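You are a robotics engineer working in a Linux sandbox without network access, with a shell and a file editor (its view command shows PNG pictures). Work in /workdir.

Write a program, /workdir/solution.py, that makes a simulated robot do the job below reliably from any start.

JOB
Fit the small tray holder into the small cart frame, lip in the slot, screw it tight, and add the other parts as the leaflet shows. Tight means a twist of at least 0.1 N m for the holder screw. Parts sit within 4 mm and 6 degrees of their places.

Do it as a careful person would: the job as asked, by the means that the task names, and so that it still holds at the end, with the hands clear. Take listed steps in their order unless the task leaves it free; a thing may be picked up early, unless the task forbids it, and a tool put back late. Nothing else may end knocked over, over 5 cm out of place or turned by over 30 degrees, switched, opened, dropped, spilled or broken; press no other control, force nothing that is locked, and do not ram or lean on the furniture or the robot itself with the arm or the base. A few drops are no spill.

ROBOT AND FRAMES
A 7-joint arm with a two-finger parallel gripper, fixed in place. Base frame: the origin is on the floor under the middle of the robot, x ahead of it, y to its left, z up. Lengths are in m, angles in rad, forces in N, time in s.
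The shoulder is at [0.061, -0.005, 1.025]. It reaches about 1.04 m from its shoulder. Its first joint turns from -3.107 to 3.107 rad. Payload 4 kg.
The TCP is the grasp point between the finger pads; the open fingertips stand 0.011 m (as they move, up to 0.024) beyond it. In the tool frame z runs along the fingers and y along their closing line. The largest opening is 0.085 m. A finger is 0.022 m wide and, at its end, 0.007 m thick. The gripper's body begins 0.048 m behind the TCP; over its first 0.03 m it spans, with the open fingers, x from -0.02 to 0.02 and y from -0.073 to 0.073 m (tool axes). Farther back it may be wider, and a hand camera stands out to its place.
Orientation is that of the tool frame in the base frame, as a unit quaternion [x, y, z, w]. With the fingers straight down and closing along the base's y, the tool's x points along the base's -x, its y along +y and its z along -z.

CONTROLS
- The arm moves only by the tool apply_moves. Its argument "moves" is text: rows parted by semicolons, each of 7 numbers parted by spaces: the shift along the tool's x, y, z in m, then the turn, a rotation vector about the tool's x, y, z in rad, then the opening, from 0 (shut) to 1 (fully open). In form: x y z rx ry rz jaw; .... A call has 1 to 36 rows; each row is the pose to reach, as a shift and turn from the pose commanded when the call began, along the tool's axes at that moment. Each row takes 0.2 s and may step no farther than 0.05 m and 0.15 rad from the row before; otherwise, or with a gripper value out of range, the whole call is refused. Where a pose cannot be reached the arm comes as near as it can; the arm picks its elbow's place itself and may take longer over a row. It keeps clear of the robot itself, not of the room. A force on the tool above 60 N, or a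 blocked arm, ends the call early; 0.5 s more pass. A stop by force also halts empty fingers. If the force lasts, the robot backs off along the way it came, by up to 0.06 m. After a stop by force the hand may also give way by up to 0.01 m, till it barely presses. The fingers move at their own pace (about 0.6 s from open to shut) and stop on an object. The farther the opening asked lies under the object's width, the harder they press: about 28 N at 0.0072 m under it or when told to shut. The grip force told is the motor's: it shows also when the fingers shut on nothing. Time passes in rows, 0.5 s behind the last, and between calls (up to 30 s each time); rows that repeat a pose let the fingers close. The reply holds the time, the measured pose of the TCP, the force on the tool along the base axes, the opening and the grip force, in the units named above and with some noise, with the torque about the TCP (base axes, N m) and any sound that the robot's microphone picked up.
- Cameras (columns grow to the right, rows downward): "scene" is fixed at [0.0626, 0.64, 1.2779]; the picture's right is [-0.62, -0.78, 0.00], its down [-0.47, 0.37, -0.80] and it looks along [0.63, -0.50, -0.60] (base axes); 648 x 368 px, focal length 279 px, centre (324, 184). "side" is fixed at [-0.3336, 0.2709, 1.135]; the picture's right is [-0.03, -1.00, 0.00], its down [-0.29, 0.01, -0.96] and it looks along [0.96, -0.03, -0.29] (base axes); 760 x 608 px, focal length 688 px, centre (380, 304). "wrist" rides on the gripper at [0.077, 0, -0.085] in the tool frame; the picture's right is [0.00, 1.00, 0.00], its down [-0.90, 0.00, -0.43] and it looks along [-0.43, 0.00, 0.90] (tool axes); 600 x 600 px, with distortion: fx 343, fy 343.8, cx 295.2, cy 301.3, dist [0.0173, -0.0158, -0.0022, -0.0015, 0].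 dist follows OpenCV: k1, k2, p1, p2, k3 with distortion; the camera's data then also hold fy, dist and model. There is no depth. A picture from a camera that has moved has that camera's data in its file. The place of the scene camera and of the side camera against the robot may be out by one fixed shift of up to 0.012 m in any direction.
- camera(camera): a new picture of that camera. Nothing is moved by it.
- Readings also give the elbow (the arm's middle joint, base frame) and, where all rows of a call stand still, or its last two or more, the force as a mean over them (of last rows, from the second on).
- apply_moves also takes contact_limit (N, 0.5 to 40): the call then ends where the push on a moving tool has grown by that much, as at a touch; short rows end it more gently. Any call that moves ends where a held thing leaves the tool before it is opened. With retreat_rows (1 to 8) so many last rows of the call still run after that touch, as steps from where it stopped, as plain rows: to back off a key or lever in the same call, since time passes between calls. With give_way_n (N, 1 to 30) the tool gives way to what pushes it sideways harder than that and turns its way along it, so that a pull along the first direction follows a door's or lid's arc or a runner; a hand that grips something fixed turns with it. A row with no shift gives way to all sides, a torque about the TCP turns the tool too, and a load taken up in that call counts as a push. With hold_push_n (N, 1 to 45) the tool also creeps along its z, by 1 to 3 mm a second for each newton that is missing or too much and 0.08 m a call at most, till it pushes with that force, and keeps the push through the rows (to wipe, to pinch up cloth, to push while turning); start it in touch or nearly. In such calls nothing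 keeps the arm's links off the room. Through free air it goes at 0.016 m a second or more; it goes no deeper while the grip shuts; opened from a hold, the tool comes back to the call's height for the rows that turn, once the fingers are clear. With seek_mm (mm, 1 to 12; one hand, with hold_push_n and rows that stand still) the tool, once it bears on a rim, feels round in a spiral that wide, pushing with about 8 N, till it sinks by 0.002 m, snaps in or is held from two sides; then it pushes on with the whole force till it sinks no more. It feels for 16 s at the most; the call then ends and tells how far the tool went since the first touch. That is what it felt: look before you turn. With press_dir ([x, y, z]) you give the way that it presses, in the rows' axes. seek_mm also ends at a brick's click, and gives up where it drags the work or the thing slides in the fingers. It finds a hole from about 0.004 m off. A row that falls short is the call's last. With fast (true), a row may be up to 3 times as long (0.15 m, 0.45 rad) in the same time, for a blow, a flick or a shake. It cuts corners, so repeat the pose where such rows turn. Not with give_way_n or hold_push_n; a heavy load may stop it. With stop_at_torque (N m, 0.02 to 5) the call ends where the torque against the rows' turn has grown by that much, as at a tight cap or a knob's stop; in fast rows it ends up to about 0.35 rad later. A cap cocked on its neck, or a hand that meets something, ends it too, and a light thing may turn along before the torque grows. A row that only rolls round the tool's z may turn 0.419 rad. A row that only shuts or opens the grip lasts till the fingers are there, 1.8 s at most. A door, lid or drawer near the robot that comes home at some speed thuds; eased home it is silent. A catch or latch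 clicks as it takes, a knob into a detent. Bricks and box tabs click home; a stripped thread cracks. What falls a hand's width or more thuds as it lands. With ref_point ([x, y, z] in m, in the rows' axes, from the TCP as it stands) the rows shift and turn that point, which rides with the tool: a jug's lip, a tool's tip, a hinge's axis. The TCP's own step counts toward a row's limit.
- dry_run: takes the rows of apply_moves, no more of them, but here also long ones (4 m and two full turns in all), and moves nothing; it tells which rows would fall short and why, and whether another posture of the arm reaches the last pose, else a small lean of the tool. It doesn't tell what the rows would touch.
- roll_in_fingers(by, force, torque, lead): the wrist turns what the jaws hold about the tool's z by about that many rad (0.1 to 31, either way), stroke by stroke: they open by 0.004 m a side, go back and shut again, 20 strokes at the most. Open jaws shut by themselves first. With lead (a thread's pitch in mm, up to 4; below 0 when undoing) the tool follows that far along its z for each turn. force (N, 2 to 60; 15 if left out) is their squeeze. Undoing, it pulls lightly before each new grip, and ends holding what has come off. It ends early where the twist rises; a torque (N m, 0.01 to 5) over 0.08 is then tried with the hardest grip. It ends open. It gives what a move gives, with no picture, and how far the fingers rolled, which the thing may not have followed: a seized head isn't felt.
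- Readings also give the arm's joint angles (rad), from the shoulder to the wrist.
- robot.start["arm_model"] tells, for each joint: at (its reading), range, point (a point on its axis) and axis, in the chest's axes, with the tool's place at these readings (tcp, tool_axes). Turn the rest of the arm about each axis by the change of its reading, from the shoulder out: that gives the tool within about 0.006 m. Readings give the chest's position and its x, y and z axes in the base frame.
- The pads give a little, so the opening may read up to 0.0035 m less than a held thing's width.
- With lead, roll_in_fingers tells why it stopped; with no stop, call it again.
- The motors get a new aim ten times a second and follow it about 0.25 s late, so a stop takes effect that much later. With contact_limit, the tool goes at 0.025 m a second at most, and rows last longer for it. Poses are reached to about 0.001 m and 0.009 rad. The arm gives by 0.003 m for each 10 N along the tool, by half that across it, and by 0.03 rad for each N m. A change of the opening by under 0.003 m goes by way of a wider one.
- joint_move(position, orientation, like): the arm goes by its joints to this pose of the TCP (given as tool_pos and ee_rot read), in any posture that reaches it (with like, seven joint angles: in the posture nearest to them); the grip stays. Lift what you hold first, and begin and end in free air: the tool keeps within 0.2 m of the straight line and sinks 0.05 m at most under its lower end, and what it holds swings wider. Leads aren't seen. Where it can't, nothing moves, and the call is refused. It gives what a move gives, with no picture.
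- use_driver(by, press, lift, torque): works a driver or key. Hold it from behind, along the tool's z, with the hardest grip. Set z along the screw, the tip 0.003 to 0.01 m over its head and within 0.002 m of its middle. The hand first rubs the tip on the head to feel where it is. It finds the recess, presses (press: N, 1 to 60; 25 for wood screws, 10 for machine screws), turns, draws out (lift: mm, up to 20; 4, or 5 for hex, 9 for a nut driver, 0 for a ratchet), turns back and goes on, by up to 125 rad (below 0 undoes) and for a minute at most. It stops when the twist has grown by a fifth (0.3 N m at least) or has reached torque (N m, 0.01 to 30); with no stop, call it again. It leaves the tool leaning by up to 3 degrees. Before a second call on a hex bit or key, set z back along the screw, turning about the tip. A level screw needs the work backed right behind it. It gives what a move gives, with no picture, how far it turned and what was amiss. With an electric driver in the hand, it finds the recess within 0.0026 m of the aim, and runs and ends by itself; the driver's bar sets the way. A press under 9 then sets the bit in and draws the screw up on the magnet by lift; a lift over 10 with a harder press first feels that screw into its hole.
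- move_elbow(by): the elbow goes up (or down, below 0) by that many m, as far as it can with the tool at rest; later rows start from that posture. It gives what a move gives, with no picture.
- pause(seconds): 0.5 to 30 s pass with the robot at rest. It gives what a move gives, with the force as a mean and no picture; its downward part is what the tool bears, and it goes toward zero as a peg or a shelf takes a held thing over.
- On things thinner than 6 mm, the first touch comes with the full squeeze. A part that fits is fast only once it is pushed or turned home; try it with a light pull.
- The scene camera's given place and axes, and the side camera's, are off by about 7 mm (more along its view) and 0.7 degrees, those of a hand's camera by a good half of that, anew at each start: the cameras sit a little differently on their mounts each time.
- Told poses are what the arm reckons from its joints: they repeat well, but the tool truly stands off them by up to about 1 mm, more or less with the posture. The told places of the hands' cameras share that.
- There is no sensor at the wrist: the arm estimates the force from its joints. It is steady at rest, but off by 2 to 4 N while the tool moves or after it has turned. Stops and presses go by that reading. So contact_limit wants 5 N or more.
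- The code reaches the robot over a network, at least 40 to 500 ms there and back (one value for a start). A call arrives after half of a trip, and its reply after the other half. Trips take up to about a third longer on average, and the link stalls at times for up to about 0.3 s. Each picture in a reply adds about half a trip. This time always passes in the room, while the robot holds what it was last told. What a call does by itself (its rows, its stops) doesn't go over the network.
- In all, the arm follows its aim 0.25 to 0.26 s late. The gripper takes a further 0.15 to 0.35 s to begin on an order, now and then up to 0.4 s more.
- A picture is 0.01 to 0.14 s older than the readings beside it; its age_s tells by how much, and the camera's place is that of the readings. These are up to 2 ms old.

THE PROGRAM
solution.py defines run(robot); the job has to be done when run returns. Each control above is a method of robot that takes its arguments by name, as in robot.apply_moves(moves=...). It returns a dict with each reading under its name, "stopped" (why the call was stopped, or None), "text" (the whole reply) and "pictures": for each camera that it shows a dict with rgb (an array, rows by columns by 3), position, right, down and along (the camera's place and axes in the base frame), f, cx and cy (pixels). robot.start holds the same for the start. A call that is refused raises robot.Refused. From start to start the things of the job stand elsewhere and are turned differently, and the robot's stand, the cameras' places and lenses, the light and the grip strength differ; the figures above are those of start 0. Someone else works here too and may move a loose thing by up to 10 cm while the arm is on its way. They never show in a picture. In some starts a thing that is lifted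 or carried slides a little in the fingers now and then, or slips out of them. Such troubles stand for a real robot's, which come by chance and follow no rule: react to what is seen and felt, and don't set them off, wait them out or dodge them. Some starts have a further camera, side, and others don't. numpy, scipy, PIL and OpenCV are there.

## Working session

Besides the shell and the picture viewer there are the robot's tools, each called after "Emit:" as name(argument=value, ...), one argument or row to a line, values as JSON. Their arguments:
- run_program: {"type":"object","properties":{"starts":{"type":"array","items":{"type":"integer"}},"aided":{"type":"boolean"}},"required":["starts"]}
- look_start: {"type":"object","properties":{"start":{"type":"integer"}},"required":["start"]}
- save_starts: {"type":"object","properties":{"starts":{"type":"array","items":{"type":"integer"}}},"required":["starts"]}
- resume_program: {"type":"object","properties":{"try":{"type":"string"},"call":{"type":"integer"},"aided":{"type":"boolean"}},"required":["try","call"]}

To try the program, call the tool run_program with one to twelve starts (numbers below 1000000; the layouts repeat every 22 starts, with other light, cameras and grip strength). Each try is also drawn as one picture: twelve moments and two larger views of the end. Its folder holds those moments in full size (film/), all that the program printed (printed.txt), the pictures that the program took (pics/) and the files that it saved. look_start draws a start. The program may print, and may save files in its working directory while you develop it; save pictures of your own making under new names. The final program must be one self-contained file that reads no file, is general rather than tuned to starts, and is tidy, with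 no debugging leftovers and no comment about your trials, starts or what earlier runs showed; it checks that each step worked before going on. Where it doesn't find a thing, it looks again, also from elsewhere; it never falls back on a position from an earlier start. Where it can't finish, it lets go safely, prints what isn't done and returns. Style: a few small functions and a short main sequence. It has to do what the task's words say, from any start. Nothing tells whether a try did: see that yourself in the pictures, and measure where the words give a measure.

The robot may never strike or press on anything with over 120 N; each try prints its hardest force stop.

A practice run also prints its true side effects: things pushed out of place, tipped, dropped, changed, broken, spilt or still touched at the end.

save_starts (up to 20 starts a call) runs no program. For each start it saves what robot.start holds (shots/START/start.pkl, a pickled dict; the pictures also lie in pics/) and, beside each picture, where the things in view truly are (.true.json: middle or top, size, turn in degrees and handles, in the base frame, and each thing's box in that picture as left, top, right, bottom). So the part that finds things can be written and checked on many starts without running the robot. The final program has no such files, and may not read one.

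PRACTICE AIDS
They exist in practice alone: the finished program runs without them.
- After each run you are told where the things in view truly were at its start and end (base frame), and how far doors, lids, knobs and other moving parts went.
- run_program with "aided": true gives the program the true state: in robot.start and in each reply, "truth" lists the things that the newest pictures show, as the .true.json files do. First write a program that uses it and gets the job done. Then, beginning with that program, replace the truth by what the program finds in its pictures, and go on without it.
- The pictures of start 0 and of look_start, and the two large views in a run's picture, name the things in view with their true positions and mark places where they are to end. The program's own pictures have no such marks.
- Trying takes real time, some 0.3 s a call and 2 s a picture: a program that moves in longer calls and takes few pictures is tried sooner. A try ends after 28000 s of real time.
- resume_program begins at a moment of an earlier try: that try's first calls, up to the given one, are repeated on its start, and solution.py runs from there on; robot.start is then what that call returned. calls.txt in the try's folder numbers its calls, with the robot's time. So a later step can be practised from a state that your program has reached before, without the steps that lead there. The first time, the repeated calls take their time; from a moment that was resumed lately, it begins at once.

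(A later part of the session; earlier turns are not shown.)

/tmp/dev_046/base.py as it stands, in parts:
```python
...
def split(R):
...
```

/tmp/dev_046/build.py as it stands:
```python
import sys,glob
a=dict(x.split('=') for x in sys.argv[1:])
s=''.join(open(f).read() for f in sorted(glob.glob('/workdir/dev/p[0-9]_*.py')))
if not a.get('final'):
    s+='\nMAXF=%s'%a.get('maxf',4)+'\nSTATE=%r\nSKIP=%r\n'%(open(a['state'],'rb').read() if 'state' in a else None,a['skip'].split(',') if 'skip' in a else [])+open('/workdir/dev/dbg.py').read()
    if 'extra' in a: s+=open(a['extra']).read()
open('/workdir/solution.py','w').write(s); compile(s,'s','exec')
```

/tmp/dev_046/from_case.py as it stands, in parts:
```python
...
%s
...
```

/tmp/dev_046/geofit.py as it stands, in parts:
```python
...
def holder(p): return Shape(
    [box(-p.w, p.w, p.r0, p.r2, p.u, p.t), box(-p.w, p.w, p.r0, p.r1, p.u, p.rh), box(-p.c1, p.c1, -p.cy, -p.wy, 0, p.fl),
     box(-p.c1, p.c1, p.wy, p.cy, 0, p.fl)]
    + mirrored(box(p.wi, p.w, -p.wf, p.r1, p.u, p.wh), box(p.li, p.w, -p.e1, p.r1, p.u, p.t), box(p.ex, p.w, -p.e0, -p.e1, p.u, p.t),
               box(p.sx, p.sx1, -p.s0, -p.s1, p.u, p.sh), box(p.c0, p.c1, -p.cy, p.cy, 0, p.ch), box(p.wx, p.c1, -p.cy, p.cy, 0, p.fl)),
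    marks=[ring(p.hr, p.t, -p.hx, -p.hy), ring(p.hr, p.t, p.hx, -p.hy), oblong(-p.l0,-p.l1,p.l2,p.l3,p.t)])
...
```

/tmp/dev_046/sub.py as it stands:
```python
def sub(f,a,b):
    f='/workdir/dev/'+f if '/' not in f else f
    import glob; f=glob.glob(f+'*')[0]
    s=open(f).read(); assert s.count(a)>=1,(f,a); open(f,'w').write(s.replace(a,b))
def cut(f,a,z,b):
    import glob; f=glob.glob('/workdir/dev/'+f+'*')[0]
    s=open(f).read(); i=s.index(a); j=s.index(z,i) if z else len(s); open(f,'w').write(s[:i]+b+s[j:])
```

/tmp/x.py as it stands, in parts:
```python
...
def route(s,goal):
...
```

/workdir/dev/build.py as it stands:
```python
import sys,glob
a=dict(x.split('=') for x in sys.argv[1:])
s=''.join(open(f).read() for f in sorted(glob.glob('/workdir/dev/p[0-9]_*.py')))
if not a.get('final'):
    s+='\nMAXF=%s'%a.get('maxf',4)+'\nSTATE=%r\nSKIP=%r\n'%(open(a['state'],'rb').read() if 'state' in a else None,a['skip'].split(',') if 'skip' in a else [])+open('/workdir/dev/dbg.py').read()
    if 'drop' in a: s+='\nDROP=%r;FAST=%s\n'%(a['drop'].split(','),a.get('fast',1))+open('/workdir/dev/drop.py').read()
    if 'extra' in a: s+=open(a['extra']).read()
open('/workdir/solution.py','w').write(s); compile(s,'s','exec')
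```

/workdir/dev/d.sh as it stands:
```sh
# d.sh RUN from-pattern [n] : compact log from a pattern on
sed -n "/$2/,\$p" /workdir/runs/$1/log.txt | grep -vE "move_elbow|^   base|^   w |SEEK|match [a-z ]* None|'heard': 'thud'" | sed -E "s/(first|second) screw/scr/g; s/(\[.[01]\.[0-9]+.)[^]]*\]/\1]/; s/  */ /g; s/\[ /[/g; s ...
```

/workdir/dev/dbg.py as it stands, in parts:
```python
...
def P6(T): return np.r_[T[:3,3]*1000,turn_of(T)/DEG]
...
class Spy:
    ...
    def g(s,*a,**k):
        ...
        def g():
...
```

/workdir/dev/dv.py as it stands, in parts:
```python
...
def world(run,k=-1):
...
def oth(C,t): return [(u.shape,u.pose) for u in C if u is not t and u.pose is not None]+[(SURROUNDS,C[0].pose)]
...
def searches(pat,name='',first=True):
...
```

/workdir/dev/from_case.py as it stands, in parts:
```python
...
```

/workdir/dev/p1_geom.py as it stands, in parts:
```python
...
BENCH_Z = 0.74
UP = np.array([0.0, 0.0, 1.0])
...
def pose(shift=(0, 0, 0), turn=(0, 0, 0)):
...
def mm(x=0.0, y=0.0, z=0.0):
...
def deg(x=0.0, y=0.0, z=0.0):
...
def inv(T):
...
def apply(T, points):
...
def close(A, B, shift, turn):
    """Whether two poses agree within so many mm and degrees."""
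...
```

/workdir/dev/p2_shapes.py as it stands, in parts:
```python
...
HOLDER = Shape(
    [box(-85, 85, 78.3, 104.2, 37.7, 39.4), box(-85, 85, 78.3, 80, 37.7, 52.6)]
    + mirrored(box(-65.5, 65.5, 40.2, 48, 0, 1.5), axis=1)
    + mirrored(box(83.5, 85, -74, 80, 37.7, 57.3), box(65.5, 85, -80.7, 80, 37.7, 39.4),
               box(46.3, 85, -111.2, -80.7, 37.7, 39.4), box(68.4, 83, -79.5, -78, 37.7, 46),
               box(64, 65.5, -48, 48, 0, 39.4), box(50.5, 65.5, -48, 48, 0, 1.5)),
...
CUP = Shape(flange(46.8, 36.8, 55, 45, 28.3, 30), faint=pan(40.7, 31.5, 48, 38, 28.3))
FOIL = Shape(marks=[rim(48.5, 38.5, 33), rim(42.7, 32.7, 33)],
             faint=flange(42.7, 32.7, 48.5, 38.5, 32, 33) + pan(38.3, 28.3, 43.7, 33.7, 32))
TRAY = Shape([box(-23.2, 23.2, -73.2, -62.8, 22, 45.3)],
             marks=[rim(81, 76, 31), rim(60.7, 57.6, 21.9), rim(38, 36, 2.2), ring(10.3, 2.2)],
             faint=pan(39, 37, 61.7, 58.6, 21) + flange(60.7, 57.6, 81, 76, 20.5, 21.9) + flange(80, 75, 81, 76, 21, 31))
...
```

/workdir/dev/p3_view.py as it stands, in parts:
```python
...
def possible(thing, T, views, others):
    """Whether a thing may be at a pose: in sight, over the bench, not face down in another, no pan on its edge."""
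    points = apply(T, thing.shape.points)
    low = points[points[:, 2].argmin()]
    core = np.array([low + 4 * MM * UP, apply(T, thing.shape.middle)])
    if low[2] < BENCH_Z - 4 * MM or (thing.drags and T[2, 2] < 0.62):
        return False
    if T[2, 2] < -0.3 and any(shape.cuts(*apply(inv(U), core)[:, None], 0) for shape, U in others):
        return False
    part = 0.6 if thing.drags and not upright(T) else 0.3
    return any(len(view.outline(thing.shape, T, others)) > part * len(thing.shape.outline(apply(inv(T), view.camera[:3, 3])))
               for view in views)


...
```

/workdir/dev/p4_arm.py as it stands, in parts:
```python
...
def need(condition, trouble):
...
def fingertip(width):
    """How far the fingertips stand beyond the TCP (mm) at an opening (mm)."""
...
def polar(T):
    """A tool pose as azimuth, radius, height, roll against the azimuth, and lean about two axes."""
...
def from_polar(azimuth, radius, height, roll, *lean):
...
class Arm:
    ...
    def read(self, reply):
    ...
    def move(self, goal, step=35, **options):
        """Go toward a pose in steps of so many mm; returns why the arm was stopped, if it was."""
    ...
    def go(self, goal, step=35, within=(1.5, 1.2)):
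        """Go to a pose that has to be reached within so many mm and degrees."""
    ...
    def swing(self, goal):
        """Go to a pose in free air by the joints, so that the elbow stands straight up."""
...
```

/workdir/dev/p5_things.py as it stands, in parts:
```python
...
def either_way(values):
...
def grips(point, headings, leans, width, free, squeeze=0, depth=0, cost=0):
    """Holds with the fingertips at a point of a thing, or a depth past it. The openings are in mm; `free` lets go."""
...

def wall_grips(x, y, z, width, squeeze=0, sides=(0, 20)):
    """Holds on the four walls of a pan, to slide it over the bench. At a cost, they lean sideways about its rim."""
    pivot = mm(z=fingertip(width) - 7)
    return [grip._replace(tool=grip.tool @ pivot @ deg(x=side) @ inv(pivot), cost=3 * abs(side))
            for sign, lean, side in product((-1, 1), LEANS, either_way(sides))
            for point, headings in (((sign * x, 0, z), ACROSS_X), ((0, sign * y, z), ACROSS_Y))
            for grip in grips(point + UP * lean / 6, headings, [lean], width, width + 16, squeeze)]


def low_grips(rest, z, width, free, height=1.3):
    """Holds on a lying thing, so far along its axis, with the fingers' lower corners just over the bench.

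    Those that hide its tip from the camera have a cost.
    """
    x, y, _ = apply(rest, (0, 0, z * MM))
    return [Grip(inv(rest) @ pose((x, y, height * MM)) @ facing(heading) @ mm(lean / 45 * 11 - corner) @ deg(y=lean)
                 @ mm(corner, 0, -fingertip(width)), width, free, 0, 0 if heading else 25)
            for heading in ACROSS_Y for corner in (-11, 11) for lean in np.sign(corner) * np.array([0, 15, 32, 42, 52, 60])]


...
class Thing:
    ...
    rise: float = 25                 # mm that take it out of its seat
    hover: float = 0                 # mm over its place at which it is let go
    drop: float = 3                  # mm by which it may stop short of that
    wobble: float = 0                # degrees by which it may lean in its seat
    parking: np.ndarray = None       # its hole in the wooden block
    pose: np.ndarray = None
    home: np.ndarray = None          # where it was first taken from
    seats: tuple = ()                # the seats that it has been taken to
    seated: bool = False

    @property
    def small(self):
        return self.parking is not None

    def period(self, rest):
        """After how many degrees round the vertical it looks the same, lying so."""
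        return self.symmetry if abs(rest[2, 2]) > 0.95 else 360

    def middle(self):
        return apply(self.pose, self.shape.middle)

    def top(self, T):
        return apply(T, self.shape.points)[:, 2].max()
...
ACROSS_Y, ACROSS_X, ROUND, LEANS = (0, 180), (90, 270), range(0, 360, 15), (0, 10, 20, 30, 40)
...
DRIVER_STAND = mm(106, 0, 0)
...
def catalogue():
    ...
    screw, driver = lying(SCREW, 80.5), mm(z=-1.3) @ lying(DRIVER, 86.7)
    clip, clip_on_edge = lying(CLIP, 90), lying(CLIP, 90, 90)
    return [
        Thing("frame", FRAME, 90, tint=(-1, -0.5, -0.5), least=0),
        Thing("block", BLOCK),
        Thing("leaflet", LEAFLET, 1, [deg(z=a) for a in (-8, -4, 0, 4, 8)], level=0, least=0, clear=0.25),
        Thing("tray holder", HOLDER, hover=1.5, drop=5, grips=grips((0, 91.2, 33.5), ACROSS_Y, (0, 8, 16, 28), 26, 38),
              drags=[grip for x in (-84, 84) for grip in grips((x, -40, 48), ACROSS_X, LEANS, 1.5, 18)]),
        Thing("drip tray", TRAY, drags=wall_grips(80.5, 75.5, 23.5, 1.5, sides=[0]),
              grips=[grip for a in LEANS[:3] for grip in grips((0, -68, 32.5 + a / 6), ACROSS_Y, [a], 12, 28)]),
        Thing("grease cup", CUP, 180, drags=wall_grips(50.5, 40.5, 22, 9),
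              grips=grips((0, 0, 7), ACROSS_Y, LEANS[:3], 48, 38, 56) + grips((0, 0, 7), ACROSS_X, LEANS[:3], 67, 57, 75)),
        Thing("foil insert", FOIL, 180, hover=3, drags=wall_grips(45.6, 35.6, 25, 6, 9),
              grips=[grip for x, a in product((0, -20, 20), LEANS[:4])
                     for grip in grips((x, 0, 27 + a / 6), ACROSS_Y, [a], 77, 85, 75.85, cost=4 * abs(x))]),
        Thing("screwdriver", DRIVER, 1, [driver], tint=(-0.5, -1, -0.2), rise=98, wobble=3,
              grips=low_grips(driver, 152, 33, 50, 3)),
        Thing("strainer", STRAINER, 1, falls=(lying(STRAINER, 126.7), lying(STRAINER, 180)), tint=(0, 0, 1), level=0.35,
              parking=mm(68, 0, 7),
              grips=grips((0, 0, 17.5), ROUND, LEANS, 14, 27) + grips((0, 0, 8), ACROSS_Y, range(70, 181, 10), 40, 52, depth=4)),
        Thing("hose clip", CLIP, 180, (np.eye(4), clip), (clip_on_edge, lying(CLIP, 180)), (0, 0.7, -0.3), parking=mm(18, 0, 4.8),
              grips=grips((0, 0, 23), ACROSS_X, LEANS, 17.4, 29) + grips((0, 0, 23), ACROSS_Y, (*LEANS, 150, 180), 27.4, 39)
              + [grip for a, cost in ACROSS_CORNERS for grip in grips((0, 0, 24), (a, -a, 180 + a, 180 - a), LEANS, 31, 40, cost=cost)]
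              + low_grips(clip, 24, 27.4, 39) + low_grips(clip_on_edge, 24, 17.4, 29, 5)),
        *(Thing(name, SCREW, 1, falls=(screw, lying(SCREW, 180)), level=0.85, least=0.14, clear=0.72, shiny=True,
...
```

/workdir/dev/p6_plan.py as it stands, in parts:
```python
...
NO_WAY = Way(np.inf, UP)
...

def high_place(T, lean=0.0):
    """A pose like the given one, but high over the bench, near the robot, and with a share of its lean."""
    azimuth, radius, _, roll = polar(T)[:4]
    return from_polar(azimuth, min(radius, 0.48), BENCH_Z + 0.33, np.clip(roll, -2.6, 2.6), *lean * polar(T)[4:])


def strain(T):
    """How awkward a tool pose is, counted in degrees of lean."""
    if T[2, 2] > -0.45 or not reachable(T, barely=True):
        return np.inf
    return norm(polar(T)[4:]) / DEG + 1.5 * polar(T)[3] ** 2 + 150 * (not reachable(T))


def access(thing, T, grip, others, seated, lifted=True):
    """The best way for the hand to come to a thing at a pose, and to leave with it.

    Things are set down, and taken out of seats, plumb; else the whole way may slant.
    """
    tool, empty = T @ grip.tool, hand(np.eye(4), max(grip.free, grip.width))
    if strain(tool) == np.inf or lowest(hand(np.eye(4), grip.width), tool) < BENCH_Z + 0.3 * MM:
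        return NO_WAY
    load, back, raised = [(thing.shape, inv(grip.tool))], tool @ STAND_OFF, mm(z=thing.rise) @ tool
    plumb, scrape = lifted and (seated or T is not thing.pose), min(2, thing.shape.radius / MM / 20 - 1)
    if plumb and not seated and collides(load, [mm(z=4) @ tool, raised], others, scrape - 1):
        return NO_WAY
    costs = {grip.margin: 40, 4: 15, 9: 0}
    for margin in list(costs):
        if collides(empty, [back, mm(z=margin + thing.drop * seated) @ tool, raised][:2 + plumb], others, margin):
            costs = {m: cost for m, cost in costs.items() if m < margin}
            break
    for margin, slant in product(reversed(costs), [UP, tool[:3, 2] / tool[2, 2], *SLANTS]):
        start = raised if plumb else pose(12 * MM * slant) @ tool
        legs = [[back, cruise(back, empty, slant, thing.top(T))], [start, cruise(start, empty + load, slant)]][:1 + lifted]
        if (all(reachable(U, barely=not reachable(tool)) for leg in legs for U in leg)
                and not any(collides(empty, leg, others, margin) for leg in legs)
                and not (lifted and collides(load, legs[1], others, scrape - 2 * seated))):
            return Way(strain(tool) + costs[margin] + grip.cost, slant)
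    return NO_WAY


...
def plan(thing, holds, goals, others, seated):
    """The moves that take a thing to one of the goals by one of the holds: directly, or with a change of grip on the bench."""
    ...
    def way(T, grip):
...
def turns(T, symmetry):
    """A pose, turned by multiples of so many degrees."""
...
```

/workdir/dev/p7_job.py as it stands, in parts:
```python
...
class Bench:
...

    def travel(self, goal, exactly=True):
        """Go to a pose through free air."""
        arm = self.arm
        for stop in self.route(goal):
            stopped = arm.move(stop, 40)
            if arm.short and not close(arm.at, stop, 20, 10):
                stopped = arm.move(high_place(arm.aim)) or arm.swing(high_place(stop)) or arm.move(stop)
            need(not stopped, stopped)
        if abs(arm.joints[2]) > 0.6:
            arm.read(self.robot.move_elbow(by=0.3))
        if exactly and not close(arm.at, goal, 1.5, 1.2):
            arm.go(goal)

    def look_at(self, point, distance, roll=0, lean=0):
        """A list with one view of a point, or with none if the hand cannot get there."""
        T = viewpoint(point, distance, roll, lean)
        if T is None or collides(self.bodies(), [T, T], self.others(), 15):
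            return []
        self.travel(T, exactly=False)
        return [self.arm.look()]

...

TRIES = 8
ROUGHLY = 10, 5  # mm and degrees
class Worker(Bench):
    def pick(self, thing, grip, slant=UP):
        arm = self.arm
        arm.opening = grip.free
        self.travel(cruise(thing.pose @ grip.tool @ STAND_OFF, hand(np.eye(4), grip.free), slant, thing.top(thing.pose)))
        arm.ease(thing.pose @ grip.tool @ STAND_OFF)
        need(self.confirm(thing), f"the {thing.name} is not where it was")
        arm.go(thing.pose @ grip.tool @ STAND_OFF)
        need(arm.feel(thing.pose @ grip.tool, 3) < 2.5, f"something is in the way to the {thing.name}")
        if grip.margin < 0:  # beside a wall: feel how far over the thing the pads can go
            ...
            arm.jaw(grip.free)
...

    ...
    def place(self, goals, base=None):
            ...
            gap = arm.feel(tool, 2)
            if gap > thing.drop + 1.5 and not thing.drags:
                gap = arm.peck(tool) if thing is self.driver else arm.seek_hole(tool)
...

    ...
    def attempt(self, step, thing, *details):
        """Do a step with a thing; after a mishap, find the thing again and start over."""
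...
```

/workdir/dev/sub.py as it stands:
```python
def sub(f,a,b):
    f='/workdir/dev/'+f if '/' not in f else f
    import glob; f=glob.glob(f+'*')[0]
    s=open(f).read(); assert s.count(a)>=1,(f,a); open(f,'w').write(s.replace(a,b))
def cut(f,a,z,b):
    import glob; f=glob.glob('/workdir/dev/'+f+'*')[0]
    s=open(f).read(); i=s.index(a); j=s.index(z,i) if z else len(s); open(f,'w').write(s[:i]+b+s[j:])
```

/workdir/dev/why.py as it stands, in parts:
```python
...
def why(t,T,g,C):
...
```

```bash
cd /workdir; for r in runs/061_start* runs/058_start*; do echo -n "$(basename $r): "; grep "move_elbow" $r/log.txt | sed -E 's/ *@([0-9]+).*/\1/' | tr '\n' ' '; echo; done | cut -c1-200; sed -n 1,60p dev/p1_geom.py; cat dev/mock.py | head -70
```

```text
061_start124: 17 40 43 164 179 193 196 199 205 219 233 236 239 245 319 372 
061_start125: 21 24 56 85 105 127 
061_start126: 41 90 130 170 221 234 241 254 335 406 487 
061_start127: 17 84 193 218 279 282 332 344 349 353 361 376 
061_start128: 17 22 25 80 215 237 307 310 332 430 447 450 476 479 482 485 494 505 508 511 523 539 554 570 585 
061_start129: 185 207 271 302 382 395 
061_start130: 17 70 81 100 172 311 353 357 366 377 386 397 406 
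061_start131: 208 219 230 260 274 287 290 301 433 
061_start132: 200 203 274 286 330 359 397 
061_start16: 41 78 81 108 158 164 245 343 
061_start38: 41 62 76 79 91 94 97 100 114 117 120 123 132 150 160 171 192 203 214 217 220 223 232 243 246 249 254 267 280 301 408 446 
061_start82: 76 90 148 258 261 313 316 368 476 
058_start112: 78 86 94 109 
058_start113: 17 42 61 300 330 345 375 390 405 416 460 
058_start114: 192 264 331 
058_start115: 77 90 300 303 325 334 417 
058_start116: 17 24 145 148 171 175 178 181 184 193 204 207 210 231 236 239 248 259 262 265 268 277 288 291 294 297 306 317 320 323 326 345 350 353 362 373 376 379 382 394 397 403 419 438 443 446 455 
058_start117: 78 90 101 232 235 246 293 317 322 325 334 348 357 368 377 388 403 406 409 414 423 434 443 456 465 478 
058_start118: 21 60 93 119 229 310 321 394 414 431 
058_start119: 17 22 25 70 81 248 251 327 401 422 
058_start120: 17 40 43 169 279 354 
058_start121: 39 78 182 314 359 
058_start122: 17 42 86 269 277 310 364 
058_start123: 17 50 61 164 
"""Assemble the grease catcher: holder, two screws, cup, foil, tray, strainer, clip."""
from collections import namedtuple
from contextlib import suppress
from dataclasses import dataclass
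from functools import lru_cache
from itertools import islice, permutations, product

import cv2
import numpy as np
from scipy import ndimage
from scipy.spatial import ConvexHull
from scipy.spatial.transform import Rotation

MM = 0.001
DEG = np.pi / 180
BENCH_Z = 0.74
UP = np.array([0.0, 0.0, 1.0])
SHOULDER = np.array([0.061, -0.005, 1.025])
UPPER_ARM, FOREARM, HAND_LENGTH = 0.4208, 0.3143, 0.3095


# ---------------------------------------------------------------- poses (4 x 4)

def pose(shift=(0, 0, 0), turn=(0, 0, 0)):
    T = np.eye(4)
    T[:3, :3] = Rotation.from_rotvec(np.array(turn, float)).as_matrix()
    T[:3, 3] = shift
    return T


def mm(x=0.0, y=0.0, z=0.0):
    return pose(np.array([x, y, z]) * MM)


def deg(x=0.0, y=0.0, z=0.0):
    return pose(turn=np.array([x, y, z]) * DEG)


def inv(T):
    return np.linalg.inv(T)


def apply(T, points):
    return np.asarray(points) @ T[:3, :3].T + T[:3, 3]


def turn_of(T):
    return Rotation.from_matrix(T[:3, :3]).as_rotvec()


def norm(v):
    return np.linalg.norm(v, axis=-1)


def unit(v):
    return v / np.maximum(norm(v), 1e-12)[..., None]


def wrap(angle):
    return (angle + np.pi) % (2 * np.pi) - np.pi
# kinematic mock: python dev/mock.py [v] [seed=N] layouts...   (runs the built solution.py with perfect perception)
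import sys,os,io,contextlib; sys.path.insert(0,'/workdir/dev'); os.makedirs('/tmp/mock',exist_ok=True); os.chdir('/workdir')
_a=open('/workdir/dev/offplan.py').read().split("if __name__")[0]; exec(_a); _P6=P6
exec(compile(open('/workdir/solution.py').read(),'solution.py','exec')); os.chdir('/tmp/mock')
class Fake:
    class Refused(Exception): pass
    def __init__(s): s.T=pose((.48,-.1,1.08))@facing(0); s.w=85; s.obj=None; s.t=0; s.bad=[]; s.start=s.rep()
    def rep(s,**k): return dict(tool_pos=s.T[:3,3].copy(),ee_rot=Rotation.from_matrix(s.T[:3,:3]).as_quat(),grip_width=s.w*MM,gripper_force=0,clock=s.t,**{'joint angles':[0]*6+[polar(s.T)[3]]},**k)
    def apply_moves(s,moves,**k):
        R=np.array([r.split() for r in moves.split(';')],float); assert len(R)<=36; P=[s.T]+[s.T@pose(r[:3],r[3:6]) for r in R]
        for A,B in zip(P,P[1:]): assert close(A,B,50,.15/DEG),'row too long'
        if not reachable(P[-1]) and P[-1][2,3]<1.06: s.bad.append('reach@%d'%LAST.get('n',0))
        if W.frame.pose is not None and collides(hand(np.eye(4),s.w),[mm(z=4)@T for T in P],W.others(W.held or s.th),-.5) and len(R)!=9 and s.w not in(56,75) and abs(s.w-56)>.1: s.bad.append('hit@%d'%LAST.get('n',0))
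        s.T=P[-1]; s.w=R[-1,6]*85; s.t+=.2*len(R)+.7
        if s.w<1 or abs(s.w-75.85)<.01: s.w=s.obj
        return s.rep(**({'heard':'snap'} if len(R)==9 and W.held is W.clip else {}))
    def camera(s,camera):
        C=s.T@CAM; return s.rep(pictures={'wrist':dict(rgb=np.zeros((600,600,3),np.uint8),right=C[:3,0],down=C[:3,1],along=C[:3,2],position=C[:3,3],f=343,cx=300,cy=300)})
    def roll_in_fingers(s,**k): return s.rep(stopped='twist',**{'fingers rolled':14})
    use_driver=roll_in_fingers
    def pause(s,**k): return s.rep()
def fit(shape,T,*a,**k): LAST.setdefault('shares',[]).append((T,.9)); return T,.9
_pick=Worker.pick
def pick(s,th,g,*a): R.obj=18 if g.width==31 else g.width; R.th=th; return _pick(s,th,g,*a)
Worker.pick=pick
def seek(s,th):
    if th.pose[2,2]>.8 and not th.seated: th.pose=pose((*th.pose[:2,3],BENCH_Z))@deg(z=np.arctan2(th.pose[1,0],th.pose[0,0])/DEG)
    elif -.55<th.pose[2,2]<-.45: th.pose=pose((*th.middle()[:2],BENCH_Z))@deg(z=np.arctan2(th.pose[1,2],th.pose[0,2])/DEG)@[*th.rests,*th.falls][1]
Bench.seek=seek
def shake(C,rng,fall):
    for t in rng.permutation(C[3:])[:3]:
        for _ in range(99):
            a=rng.uniform(0,6.3); T=pose(rng.uniform(.04,.1)*np.array([np.cos(a),np.sin(a),0]))@t.pose
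            if fall: T=pose((*apply(T,t.shape.middle)[:2],BENCH_Z))@deg(z=rng.uniform(0,360))@[*t.rests,*t.falls][rng.integers(len(t.rests)+len(t.falls))]
            if not collides([(t.shape,np.eye(4))],[T,mm(z=1)@T],oth(C,t),5): t.pose=T; break
A=dict(x.split('=') for x in sys.argv[1:] if '=' in x)
for s in [int(x) for x in sys.argv[1:] if x.isdigit()]:
    os.chdir('/workdir'); F,C=scene(s); os.chdir('/tmp/mock'); R=Fake(); R.th=None; FAULTS.clear(); t0=time.time()
    if C[7].pose is None: C[7].pose=F@mm(-450,30)@deg(z=-70)@C[7].rests[0]
    for k,t in enumerate(C):
        if t.pose is None: t.pose=F@mm(-160,200)
    if 'seed' in A: shake(C,np.random.default_rng(int(A['seed'])*100+s),'fall' in sys.argv)
    def stock(w):
        for t,u in zip(w.things,C): t.pose=u.pose
    Bench.take_stock=stock; o=io.StringIO()
    with contextlib.redirect_stdout(o): run2(R)
    o=o.getvalue(); open('/tmp/mock/log%d'%s,'w').write(o); st=[l[:60] for l in o.splitlines() if l.startswith('Stopped')]
    bad=[t for t in C if st and t.name in st[0].split('.')[0]]
    print(s,'%.0fs'%(time.time()-t0),st or 'ok',FAULTS[:1] or '',R.bad[:4] or '',*[FP(t.pose) for t in bad],o[-500:] if 'CRASH' in FAULTS else '',flush=True)
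```

```bash
cd /workdir; cat > /tmp/e.py <<'E'
exec(open('/workdir/dev/sub.py').read())
cut('p6','def high_place','def strain','''def high_place(T, lean=0.0):
    """A pose like the given one, but high over the bench, at an easy distance from the shoulder, and with a share of its lean."""
    azimuth, _, _, roll = polar(T)[:4]
    T = from_polar(azimuth, 0.46, BENCH_Z + 0.33, np.clip(roll, -2.6, 2.6), *lean * polar(T)[4:])
    return pose(T[:3, 2] * (0.2, 0.2, 0)) @ T


''')
E
python /tmp/e.py
python dev/from_case.py 062_start124 173 <<'E'
def body(w):
    a=w.arm; a.opening=0; J=lambda t:print(t,np.round(a.joints,2).tolist(),np.round(polar(a.at),2).tolist())
    J('start'); print(a.move(high_place(a.aim))); J('high')
    try: print(a.swing(high_place(a.aim))); J('swing')
    except w.robot.Refused: pass
    a.read(w.robot.move_elbow(by=.3)); J('elbow')
    try: print(a.swing(high_place(a.aim))); J('swing')
    except w.robot.Refused: pass
    raise RuntimeError
E
```

```text
(no output)
```

Emit:
resume_program(
  try="062_start124",
  call=173,
  aided=true,
)

```text
start 124: the program ran to its end; ended at 699 s after 4 calls; force stops 0; side effects: none; picture: runs/063_start124/film.png
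truly, at the start (base frame, m): small tray holder middle [0.537, -0.082, 0.769], turned -130.0 degrees; grease cup middle [0.205, -0.356, 0.755], turned 136.0 degrees; foil insert middle [0.134, -0.483, 0.756], turned 138.0 degrees; small drip tray middle [0.315, -0.575, 0.763], turned -92.0 degrees; drain strainer middle [0.476, -0.244, 0.754], turned 157.0 degrees; holder screw middle [0.777, -0.063, 0.751], turned -27.0 degrees; hose clip middle [0.703, -0.298, 0.757], turned 130.0 degrees
truly, at the end (base frame, m): small tray holder middle [0.439, -0.304, 0.816], turned -135.0 degrees; grease cup middle [0.205, -0.356, 0.755], turned 136.0 degrees; foil insert middle [0.134, -0.483, 0.756], turned 138.0 degrees; small drip tray middle [0.315, -0.575, 0.763], turned -92.0 degrees; drain strainer middle [0.658, -0.232, 0.761], turned 95.0 degrees; holder screw middle [0.411, -0.197, 0.82], turned -55.0 degrees; holder screw middle [0.329, -0.279, 0.82], turned -119.0 degrees; hose clip middle [0.703, -0.298, 0.757], turned 130.0 degrees; grease catcher leaflet middle [0.654, -0.554, 0.873], turned -134.0 degrees
END calls 177 ['CRASH']
```

```bash
cd /workdir; cut -c1-400 runs/063_start124/log.txt | head -20
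```

```text
start [-3.06, -0.72, -1.57, 1.85, -1.11, 1.2, 0.54] [-0.76, 0.48, 0.98, -0.48, 0.24, 0.31]
    @174 SHORT [-3.06, -0.68, -1.6, 1.79, -1.02, 1.21, 0.46] {'out of reach, approached as far as the arm can': 'row 1 (row 1: joint 1 at its end (1 is at the shoulder); short by 0.01 m and 0.052 rad)'}

high [-3.06, -0.68, -1.6, 1.79, -1.02, 1.21, 0.46] [-0.75, 0.48, 0.99, -0.48, 0.21, 0.28]

swing [-0.75, 0.37, 0.02, 1.32, -0.01, 1.45, -0.47] [-0.75, 0.46, 1.07, -0.48, -0.0, 0.0]
    @176 move_elbow [ 38.7 -22.  330. ] [0.7, 0.0, -2.4] 0.0 {'out of reach, approached as far as the arm can': 'row 1'}
elbow [-0.75, 0.37, 0.02, 1.32, -0.01, 1.45, -0.47] [-0.75, 0.46, 1.07, -0.48, 0.0, 0.0]

swing [-0.75, 0.37, 0.02, 1.32, -0.01, 1.45, -0.47] [-0.75, 0.46, 1.07, -0.48, 0.0, 0.0]
Traceback (most recent call last):
  File "solution.py", line 1649, in run2
    try: _run(Spy(robot))
  File "solution.py", line 1548, in run
    todo[0][1]()
  File "solution.py", line 1669, in <lambda>
    return [('x',lambda:body(w))]
  File "solution.py", line 1662, in body
    raise RuntimeError
RuntimeError
```

```bash
cd /workdir; cat > /tmp/e.py <<'E'
exec(open('/workdir/dev/sub.py').read())
cut('p7','    def travel','    def look_at','''    def follow(self, stops):
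        """Go from stop to stop; False if a joint comes to its end on the way."""
        for stop in stops:
            stopped = self.arm.move(stop, 40)
            need(not stopped, stopped)
            if self.arm.short and not close(self.arm.at, stop, 20, 10):
                return False
        return True

    def travel(self, goal, exactly=True):
        """Go to a pose through free air. If the arm winds itself up, set its posture right and go again."""
        arm = self.arm
        if not self.follow(self.route(goal)) or (exactly and not self.held and abs(arm.joints[2]) > 1.6):
            arm.move(high_place(arm.aim))
            with suppress(self.robot.Refused):
                arm.swing(high_place(arm.aim))
            self.follow(self.route(goal))
        if abs(arm.joints[2]) > 0.6:
            arm.read(self.robot.move_elbow(by=0.3))
        if exactly and not close(arm.at, goal, 1.5, 1.2):
            arm.go(goal)

''')
cut('p5','def wall_grips','def low_grips','''def sideways(holds, sides):
    """The holds, leaned sideways by so many degrees about a point between the pads. That has a cost."""
    pivots = [mm(z=fingertip(grip.width) - 7) for grip in holds]
    return [grip._replace(tool=grip.tool @ pivot @ deg(x=side) @ inv(pivot), cost=grip.cost + 3 * abs(side))
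            for grip, pivot in zip(holds, pivots) for side in either_way(sides)]


def wall_grips(x, y, z, width, squeeze=0):
    """Holds on the four walls of a pan, to slide it over the bench."""
    return [grip for sign, lean in product((-1, 1), LEANS)
            for point, headings in (((sign * x, 0, z), ACROSS_X), ((0, sign * y, z), ACROSS_Y))
            for grip in grips(point + UP * lean / 6, headings, [lean], width, width + 16, squeeze)]


''')
sub('p5','wall_grips(80.5, 75.5, 23.5, 1.5, sides=[0])','wall_grips(80.5, 75.5, 23.5, 1.5)')
sub('p5','drags=wall_grips(50.5, 40.5, 22, 9)','drags=sideways(wall_grips(50.5, 40.5, 22, 9), (0, 20))')
sub('p5','drags=wall_grips(45.6, 35.6, 25, 6, 9)','drags=sideways(wall_grips(45.6, 35.6, 25, 6, 9), (0, 20))')
sub('p5','grips=low_grips(driver, 152, 33, 50, 3)),','grips=low_grips(driver, 152, 33, 50, 3),\n              drags=sideways([grip for z in (55, 85) for grip in low_grips(driver, z, 5, 14, z / 15)], (0, 18, 36))),')
sub('p5','''    def period(self''','''    @property
    def pan(self):
        return self.shape in (HOLDER, CUP, FOIL, TRAY)

    def period(self''')
sub('p3','(thing.drags and T[2, 2] < 0.62)','(thing.pan and T[2, 2] < 0.62)')
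sub('p3','0.6 if thing.drags and','0.6 if thing.pan and')
sub('p7','+ 1.5 and not thing.drags:','+ 1.5 and not thing.pan:')
E
python /tmp/e.py; grep -n "drags" dev/p[3678]*.py | cut -c1-150; for r in 058_start114 061_start127 061_start128; do grep -B9 -A3 "screwdriver does not sit" runs/$r/log.txt | grep -v "^END" | sed -E "s/\[.[01]\.[0-9]+.[^]]*\]//; s/  */ /g" | cut -c1-190 | head -14; echo; done
```

```text
dev/p6_plan.py:103:    if not thing.drags or collides([(thing.shape, np.eye(4))], path[1:], others, 2):
dev/p6_plan.py:105:    for grip in sorted([*thing.grips, *thing.drags], key=lambda g: g.cost + strain(thing.pose @ g.tool) + strain(goal @ g.tool)):
dev/p6_plan.py:134:        for spot in islice(free_spots(thing.shape, near, others), 150 if first_holds or thing.drags else 0):
 @254 confirm screwdriver 0.68 moved [0.7 1.1 0. 0.1 0.2 8. ] [108.3 -0.8 0. ] y66 t2.2 TRUE d[-4.2 0.7 -0.1] t87
 w 29.6 f 21.8
 @264 move_elbow [-476.5 -154.6 151.6] 0.0296 {'out of reach, approached as far as the arm can': 'row 1'}
 @265 hold screwdriver w29.6 [-15.5 6.4 2.9 2.7 4.7 -4.8] TRUE d[ 6.2 -1.5 -8.3] t107
 @267 hold screwdriver w29.6 [-1.3 -2.4 -0.1 -0.9 0.5 -1.1] TRUE d[ 7.6 -2.2 -8.4] t107
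 @267 over [-395.3 -17.2 20.2] y-121 t88.7 roll/lean [118. 1. -46.]
 @269 hold screwdriver w29.6 [ 0.7 1. -0.6 0.4 -0.2 -0.8] TRUE d[ 6.5 -2.8 -8.3] t106
 release at [-395. -17.3 22.9] y-121 t88.6
 @277 confirm screwdriver 0.37 moved [-395.3 -17.2 20.2] y-121 t88.7 TRUE d[ 6.1 -2.7 -5.8] t101
 @278 FAULT the screwdriver does not sit as it should 
 match screwdriver [-392.7 -17.2 4.7] y-121 t86.7 0.78/0.45 alt [-505. -190.3 4.7] y61 t86.7 0.29/0.45 TRUE d[ 3.3 -2.8 1.4] t101
 match screwdriver [-392.7 -17.2 4.7] y-121 t86.7 0.78/0.45 alt [-505. -190.3 4.7] y61 t86.7 0.29/0.45 TRUE d[ 3.3 -2.8 1.4] t101
 @285 SEEK screwdriver [-392.7 -17.2 4.7] y-121 t86.7
 @285 pick screwdriver [-392.7 -17.2 4.7] y-121 t86.7 roll/lean [-64. 0. -0.] w 33

== put the screwdriver back @252 t=960 cpu=43
 @252 pick screwdriver [107.6 1.2 0. ] y-151 t1.4 roll/lean [-37. -1. -26.] w 33
 @255 confirm screwdriver 0.88 moved [107.1 0.8 0. ] y-148 t1.0 TRUE d[ 2. 2.5 -0.2] t87
 w 32.0 f 31.0
 @264 hold screwdriver w32.0 [0. 0. 0. 0. 0. 0.] TRUE d[ 2.9 21.3 0.5] t11
 @264 over [-436. 116.5 4.7] y-96 t86.7 roll/lean [-46. 0. 60.]
 @266 hold screwdriver w32.0 [-0. -0. -0. -0. 0. 0.] TRUE d[ 2.8 21.9 0.7] t11
 release at [-436.2 116.3 8.6] y-96 t87.4
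 @274 confirm screwdriver 0.45 moved [-0. -0.8 -0.8 1.3 -0. -0.1] [-436. 116.5 4.7] y-96 t86.7 TRUE d t0
 @275 FAULT the screwdriver does not sit as it should 
 @279 move_elbow [-376.9 -81.5 223.8] 0.0851 {'out of reach, approached as far as the arm can': 'row 1'}
 @282 move_elbow [-433. 65.7 252. ] [1.5, 2.7, -3.5] 0.0848 {'out of reach, approached as far as the arm can': 'row 1'}
 match screwdriver [-433.9 136.8 4.7] y-97 t86.7 0.93/0.47 alt [-463.8 -168.2 4.7] y86 t86.7 0.25/0.41 TRUE d t0
--

 @280 pick screwdriver [107.1 -0.6 0. ] y149 t1.9 roll/lean [-89. -2. -55.] w 33
 @283 confirm screwdriver 0.84 moved [-9.9 2.3 0.2 0.9 3.2 2.7] [114.4 -7.7 0.3] y152 t4.1 TRUE d t87
 w 31.9 f 25.0
 @292 hold screwdriver w31.7 [21.7 -0.4 2.8 -0.2 -7.4 0.3] TRUE d[0.4 1.1 4.2] t13
 @294 hold screwdriver w31.7 [-0.4 0.3 -0.3 0.1 0. 0.2] TRUE d[1. 0.8 4.5] t13
 @294 over [-469.3 83.6 1.9] y-88 t79.3 roll/lean [-40. 0. 32.]
 @296 hold screwdriver w31.7 [ 0.7 -0.4 0.3 -0. -0.1 0.3] TRUE d[0.5 1.5 4.4] t13
 release at [-468.7 84. 1.6] y-88 t79.3
 @302 confirm screwdriver 0.50 moved [-469.3 83.6 1.9] y-88 t79.3 TRUE d[-1.6 0.7 -5.8] t0
 @303 FAULT the screwdriver does not sit as it should 
 @307 move_elbow [-392.3 -110.2 224.5] [0.8, 1.2, -0.5] 0.0852 {'out of reach, approached as far as the arm can': 'row 1'}
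 @310 move_elbow [-464.7 48.8 248.8] 0.0852 {'out of reach, approached as far as the arm can': 'row 1'}
 match screwdriver [-469.9 85.8 4.7] y-89 t86.7 0.95/0.46 alt [-461.6 -118.4 4.7] y88 t86.7 0.24/0.46 TRUE d[0.9 0.2 4.4] t0
--
```

```bash
cd /workdir; sh dev/d.sh 061_start126 "== put in the second" 60 170
```

```text
== put in the scr @219 t=685 cpu=77
 @219 pick scr [148 -16 2] y-129 t80 [96 -17 46] w 20.33206876528093
 @224 confirm scr 0.90 [148 -16 2] y-129 t80 TRUE d[0] t81
 @228 FAULT the fingers missed the scr 
 match scr [146 -8 2] y-129 t80 0.91/0.31 alt [122 -247 22] y-45 t0 0.34/0.24 TRUE d[-0] t81
 @239 pick scr [146 -8 2] y-129 t80 [95 -17 46] w 20.33206876528093
 @244 confirm scr 0.22 [146 -8 2] y-129 t80 TRUE d[-0] t81
 @248 FAULT the fingers missed the scr 
 match scr [143 -2 2] y-135 t80 0.91/0.32 alt [131 -13 22] y-40 t0 0.47/0.24 TRUE d[0] t80
 @259 pick scr [143 -2 2] y-135 t80 [-91 -15 -0] w 20.500890878717758
 @263 confirm scr 0.51 [143 -2 2] y-135 t80 TRUE d[0] t80
 @268 FAULT the fingers missed the scr 
 match scr [143 1 2] y-153 t80 0.90/0.31 alt [138 -247 22] y-46 t0 0.38/0.36 TRUE d[-0] t81
 @277 pick scr [143 1 2] y-153 t80 [-91 -15 -3] w 16.318900987956408
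 @281 confirm scr 0.46 [143 1 2] y-153 t80 TRUE d[-0] t81
 @286 FAULT the fingers missed the scr 
 match scr [144 -1 2] y-153 t80 0.90/0.29 alt [112 -10 2] y3 t80 0.55/0.17 TRUE d[0] t81
 @295 pick scr [144 -1 2] y-153 t80 [-91 -15 -0] w 16.526285542299014
 @299 confirm scr 0.39 [144 -1 2] y-153 t80 TRUE d[0] t81
 @304 FAULT the fingers missed the scr 
 match scr [144 11 2] y165 t80 0.90/0.30 alt [136 -247 22] y-45 t0 0.39/0.42 TRUE d[0] t81
 @314 pick scr [144 11 2] y165 t80 [89 0 3] w 12.560882931914152
 @317 confirm scr 0.42 [144 11 2] y165 t80 TRUE d[-190 -112 75] t0
 @325 hold scr w10 [] [0 0 0 0 0 -0] TRUE d[0 -0 0] t82
 @325 over [188 -54 4] y75 t80 [4 0 3]
 @327 hold scr w10 [] [-0 0 0 0 0 0] TRUE d[-0] t82
 release at [189 -54 4] y75 t80.4
 @332 confirm scr 0.00 [188 -54 4] y75 t80 TRUE d[0] t81
 match scr [191 -54 2] y87 t80 0.92/0.30 alt [193 -36 22] y-45 t0 0.44/0.24 TRUE d[-0] t81
 @340 pick scr [191 -54 2] y87 t80 [1 0 0] w 10.6
 @343 confirm scr 0.20 [191 -54 2] y87 t80 TRUE d[-0] t81
 @350 hold scr w10 [] [0 -0 0 -0 -0 -0] TRUE d[-0] t82
 @350 over [153 -15 2] y-3 t80 [-91 0 -0]
 @352 hold scr w10 [] [0 0 0 0 0 -0] TRUE d[-0] t82
 release at [152 -15 2] y-3 t80.4
 @357 confirm scr 0.00 [153 -15 2] y-3 t80 TRUE d[-0] t81
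 match scr [153 -15 2] y-3 t80 0.93/0.34 alt [184 -27 2] y141 t80 0.51/0.17 TRUE d[0] t81
 @364 pick scr [153 -15 2] y-3 t80 [90 0 60] w 10.6
 @367 confirm scr 0.41 [153 -15 2] y-3 t80 TRUE d[0] t81
 @374 hold scr w10 [0.95] [0 0 -0 0 -0 1] TRUE d[1 -0 0] t0
 @374 over [58 -99 75] y60 t0 [137 0 -20]
 @376 hold scr w10 [0.93] [0 -0 -0 -0 -0 0] TRUE d[1 -0 0] t0
 release at [57 -98 76] y60 t0.4
 @383 confirm scr 0.71 [57 -99 75] y60 t0 TRUE d[1 0 0] t0
 @384 pick scr [57 -99 75] y60 t0 [4 -0 0] w 10.6
 @387 confirm scr 0.88 [58 -98 75] y60 t0 TRUE d[0 -0 0] t0
 @391 roll_in_fingers [58 -99 111] [-0.7,] 0.0172 {fingers rolled: 10.001, strokes: 5}
 @394 roll_in_fingers [58 -99 112] [-0.4,] 0.0164 {fingers rolled: 10.001, strokes: 5}
 @397 roll_in_fingers [58 -98 111] [-0.1,] 0.0164 {fingers rolled: 10.001, strokes: 5}
 @400 roll_in_fingers [58 -99 111] [1.0, -0.1, -0] 0.0164 {stopped: the twist at the wrist rose to the torque asked for, fingers rolled: 7.487, strokes: 5}
 release at [59 -99 72] y24 t0.6
 @403 confirm scr 0.93 [58 -98 69] y-0 t0 TRUE d[-0 -0 -0] t0
== tighten the screws @404 t=1355 cpu=149
 @404 pick screwdriver [-448 32 4] y-85 t86 [-47 0 60] w 33
 @409 confirm screwdriver 0.91 [-448 31 4] y-85 t86 TRUE d[0 1 4] t0
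 @418 hold screwdriver w33 [0.87] [-1 0 -1 0 0 0] TRUE d[2 1 -0] t86
 @418 over [106 0 0] y-150 t0 [-65 0 -27]
 @420 hold screwdriver w33 [0.85] [0 -0 -0 -0 -0 0] TRUE d[2 2 0] t87
 @422 apply_moves [112 4 243] [-1.1,] 0.0333 {stopped: force
 release at [105 0 0] y-150 t0.3
```

```bash
cd /workdir; cat dev/drops.py | head -30; python dev/drops.py '0[4-6]*' 2>&1 | cut -c1-150 | tail -90
```

```text
import glob,re,sys
for r in sorted(glob.glob('/workdir/runs/'+sys.argv[1])):
    try: L=open(r+'/log.txt').read().splitlines()
    except: continue
    T={int(l.split()[0]):float(l.split()[1]) for l in open(r+'/calls.txt') if l[0].isdigit()}; k=0; o=[]; done=True
    for l in L:
        m=re.match(r'  @(\d+) pick (.*?) \[.*lean (.*)',l)
        if m: k+=1; done=False; pk=m
        m=re.match(r'   @(\d+) confirm',l)
        if m: cf=int(m[1])
        if 'DROP' in l: done=True
        if 'FAULT' in l and 'left the' in l and not done:
            done=True; n=int(re.search(r'@(\d+)',l)[1]); o.append('#%d %s +%dc %.0fs %s%s'%(k,pk[2][-6:],n-cf-3,T.get(n,0)-T.get(cf+3,0),re.sub(r'[ .]+',' ',pk[3])[:18],' tool' if 'tool' in l else ''))
    if o: print(r.split('/')[-1][1:3],r.split('start')[-1],'of %d:'%k,' | '.join(o))
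43 14 of 2: #2 rainer +1c 0s [ 4 -0 -0 ] w 14
44 6 of 8: #8 driver +3c 8s [-64 0 60 ] w 33 tool
46 11 of 7: #6  screw +2c 4s [-11 -0 -0 ] w 10  tool
46 15 of 1: #1 e clip +7c 15s [-73 -0 0 ] w 17 4
48 16 of 9: #9 insert +3c 8s [-9 -0 -0 ] w 77 tool
48 18 of 8: #2 rainer +7c 13s [-13 0 7 ] w 40 | #5  screw +5c 12s [-90 -0 0 ] w 10 6 | #7 holder +2c 3s [70 -0 -0 ] w 26 tool | #8 holder +3c 7s [71 0
48 2 of 17: #9  screw +4c 12s [142 -0 -32 ] w 10 tool | #17 se cup +4c 8s [64 0 0 ] w 48
49 45 of 18: #14 insert +5c 9s [69 -0 -0 ] w 77 | #16 insert +4c 9s [64 0 -0 ] w 77 | #17 insert +4c 9s [64 -0 10 ] w 77 | #18 insert +4c 9s [64 -0 10
49 46 of 4: #4 holder +3c 6s [-88 -0 -0 ] w 26 tool
49 49 of 4: #1  screw +3c 7s [-50 0 0 ] w 10 6 tool
49 50 of 17: #2 holder +3c 7s [72 -0 0 ] w 26 tool | #8 driver +5c 9s [-30 -0 -0 ] w 33
49 52 of 3: #2  screw +4c 7s [63 0 20 ] w 10 6
49 55 of 11: #4  screw +3c 5s [10 0 10 ] w 10 6 tool
50 53 of 20: #4 holder +5c 10s [-107 -0 0 ] w 26 | #12 driver +4c 13s [-78 2 -54 ] w 33 tool | #19 e clip +2c 4s [81 -0 -0 ] w 27 4 tool
50 61 of 18: #9 driver +7c 16s [-47 0 60 ] w 33 | #15 p tray +2c 5s [65 -0 -0 ] w 12 tool
50 65 of 22: #1 rainer +2c 4s [-52 0 10 ] w 14 tool | #21 e clip +2c 4s [47 0 -0 ] w 27 4 tool | #22 e clip +3c 8s [49 0 0 ] w 27 4 tool
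50 66 of 15: #4 holder +2c 5s [-98 0 -0 ] w 26 tool | #10 driver +5c 10s [ 7 0 -0 ] w 33 | #13 driver +5c 11s [-68 1 0 ] w 33
51 69 of 24: #5  screw +3c 7s [-5 0 20 ] w 10 6 tool | #6  screw +3c 7s [28 0 -0 ] w 10 6 tool | #10  screw +3c 10s [55 0 52 ] w 10 6 tool | #17 drive
51 75 of 5: #1 e clip +2c 4s [57 0 -0 ] w 17 4 tool
51 83 of 3: #3 holder +3c 7s [-36 -0 0 ] w 26 tool
51 84 of 20: #12 driver +4c 13s [-88 -3 -56 ] w 33 tool
51 88 of 19: #15 p tray +2c 2s [-48 0 20 ] w 12 | #17 rainer +2c 2s [ 7 -0 -0 ] w 14
51 90 of 22: #1 rainer +3c 6s [-30 -0 10 ] w 14 tool | #19 rainer +3c 7s [ 6 -0 -0 ] w 14 tool
54 73 of 24: #2 rainer +2c 2s [-64 -0 20 ] w 14 | #17 insert +5c 9s [-5 0 30 ] w 77 | #18 insert +5c 9s [-5 0 30 ] w 77 | #19 insert +4c 8s [-5 0 30 ]
54 74 of 20: #5 holder +3c 9s [-22 -0 0 ] w 26 tool | #16 insert +5c 10s [13 -0 0 ] w 77 | #17 insert +4c 9s [13 -0 -0 ] w 77 | #18 insert +4c 9s [13 
54 77 of 21: #2 rainer +2c 4s [-35 0 30 ] w 14 tool | #19 rainer +2c 4s [-106 0 -47 ] w 40 tool
54 91 of 17: #13 driver +23c 160s [-30 0 -1 ] w 33
58 113 of 15: #15 insert +4c 8s [48 0 -0 ] w 77
58 116 of 35: #5  screw +4c 9s [ 9 0 -0 ] w 10 6 | #14  screw +2c 2s [2 0 0 ] w 5 7 | #28  screw +2c 3s [-2 0 0 ] w 5 7 tool
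61 124 of 11: #9 driver +9c 22s [-52 0 60 ] w 33
61 126 of 24: #4 holder +7c 13s [53 -0 8 ] w 26
61 127 of 18: #13 insert +6c 13s [73 -0 10 ] w 77 | #16 rainer +3c 8s [-4 0 -0 ] w 14 tool
61 128 of 26: #16 rainer +3c 5s [10 -0 0 ] w 14 tool | #18 e clip +2c 5s [-76 -0 20 ] w 31 tool
61 129 of 14: #14 insert +4c 8s [-50 -0 30 ] w 77
61 130 of 19: #3 holder +2c 3s [-103 0 0 ] w 26
61 131 of 21: #8 driver +4c 11s [-58 -0 32 ] w 33 tool | #18 p tray +3c 7s [-121 0 -10 ] w 12 tool
61 132 of 17: #14 insert +4c 8s [-81 0 10 ] w 77
61 16 of 18: #17 e clip +3c 7s [ 83 -0 -10 ] w 27 tool
61 38 of 18: #3 holder +2c 3s [53 -0 8 ] w 26 tool
```

```bash
cd /workdir; cat > /tmp/e.py <<'E'
exec(open('/workdir/dev/sub.py').read())
sub('p5','''    seated: bool = False
''','''    tried: tuple = ()                # the tool poses at which it has been reached for
    seated: bool = False
''')
sub('p6','''    Things are set down, and taken out of seats, plumb; else the whole way may slant.
''','''    Things are set down, and taken out of seats, plumb; else the whole way may slant. No hold is tried a fourth time.
''')
sub('p6','''        return NO_WAY
    load, back''','''        return NO_WAY
    if T is thing.pose and sum(close(tool, U, 5, 4) for U in thing.tried) > 2:
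        return NO_WAY
    load, back''')
sub('p7','''        arm.opening = grip.free
        self.travel''','''        arm.opening = grip.free
        thing.tried += (thing.pose @ grip.tool,)
        self.travel''')
sub('p7','TRIES = 8','TRIES = 10')
E
python /tmp/e.py; cat > /tmp/a.py <<'E'
exec(open('/workdir/dev/why.py').read().split('for r in')[0])
C=world('061_start124'); t=C[7]; F=C[0].pose; T0=t.pose
for dx,dy,a in ((0,0,0),(8,-10,0),(12,-30,0),(0,0,180),(0,0,8),(-20,0,0)):
    m=pose(apply(T0,t.shape.middle)); t.pose=F@mm(dx,dy)@inv(F)@m@deg(z=a)@inv(m)@T0; t0=time.time()
    M=plan(t,[g for g in t.grips if not g.cost],turns(F@DRIVER_STAND,1),oth(C,t),True)
    print(dx,dy,a,'%.1fs'%(time.time()-t0),[(round(m.cost),m.slide,m.grip.cost,P6(inv(F)@m.goal)[:2]) for m in M],dict(collections.Counter(why(t,t.pose,g,C) for g in t.drags)))
E
python /tmp/a.py
```

```text
0 0 0 0.8s [(290, True, 108, array([-157.15,   37.29])), (89, False, 0, array([106.,   0.]))] {'bench': 25, 'hand frame,holder': 49, 'hand frame': 27, 'reach': 122, 'ok': 16, 'hand frame,holder, screw': 1}
8 -10 0 2.5s [(311, True, 108, array([-209.97,   21.72])), (89, False, 0, array([106.,   0.]))] {'bench': 26, 'hand frame,holder': 51, 'hand frame': 29, 'reach': 117, 'ok': 16, 'hand frame,holder, screw': 1}
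12 -30 0 50.1s [] {'bench': 26, 'hand frame,holder': 51, 'hand frame': 45, 'reach': 115, 'hand frame,holder, screw': 3}
0 0 180 6.0s [(300, True, 108, array([-416.52, -162.33])), (90, False, 0, array([106.,   0.]))] {'bench': 29, 'hand frame': 31, 'hand frame,holder': 53, 'hand block': 1, 'reach': 105, 'ok': 16, 'come': 1, 'hand frame,holder, screw': 4}
0 0 8 1.0s [(202, True, 54, array([-154.77,   40.01])), (91, False, 0, array([106.,   0.]))] {'bench': 20, 'hand frame,holder': 39, 'hand frame': 26, 'lift': 20, 'reach': 133, 'ok': 2}
-20 0 0 0.6s [(161, True, 54, array([-146.7 ,   67.66])), (89, False, 0, array([106.,   0.]))] {'bench': 26, 'hand frame,holder': 29, 'hand frame': 20, 'ok': 41, 'reach': 120, 'hand block': 1, 'hand frame,holder, screw': 1, 'come': 2}
```

```bash
cd /workdir; python dev/from_case.py 061_start124 394 <<'E'
def body(w):
    w.arm.opening=85; w.holder.seated=True
    for s in w.screws: s.seated=True
    w.attempt(w.put,w.driver,w.frame,DRIVER_STAND,[g for g in w.driver.grips if not g.cost])
E
cat > /tmp/a.py <<'E'
exec(open('/workdir/dev/dv.py').read())
for pat in ('04[89]*','05[0148]*','061*'):
  for nm in ('foil','cup','drip','holder'):
    try: S=searches(pat,nm)
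    except Exception as e: print(pat,e); continue
    for c in S:
        if c.tr and c.tr['tilt']>12: print(c.tag,nm,(apply(inv(c.F),c.p)*1000).round(),c.tr['tilt'],'found' if c.match else None)
E
python /tmp/a.py
```

```text
48_13@338 foil [152.  18.  42.] 64 None
48_16@322 foil [144.   3.  56.] 75 found
48_2@410 cup [17.  1. 65.] 44 None
48_18@234 holder [ 7. 25. 45.] 25 None
49_46@124 holder [-217.   -9.   50.] 18 None
50_63@335 foil [ 438. -139.    1.] 83 None
58_113@372 foil [201.  32.  31.] 18 None
51_83@103 holder [-200.  -31.   49.] 25 found
61_129@351 foil [151. -16.  42.] 64 None
```

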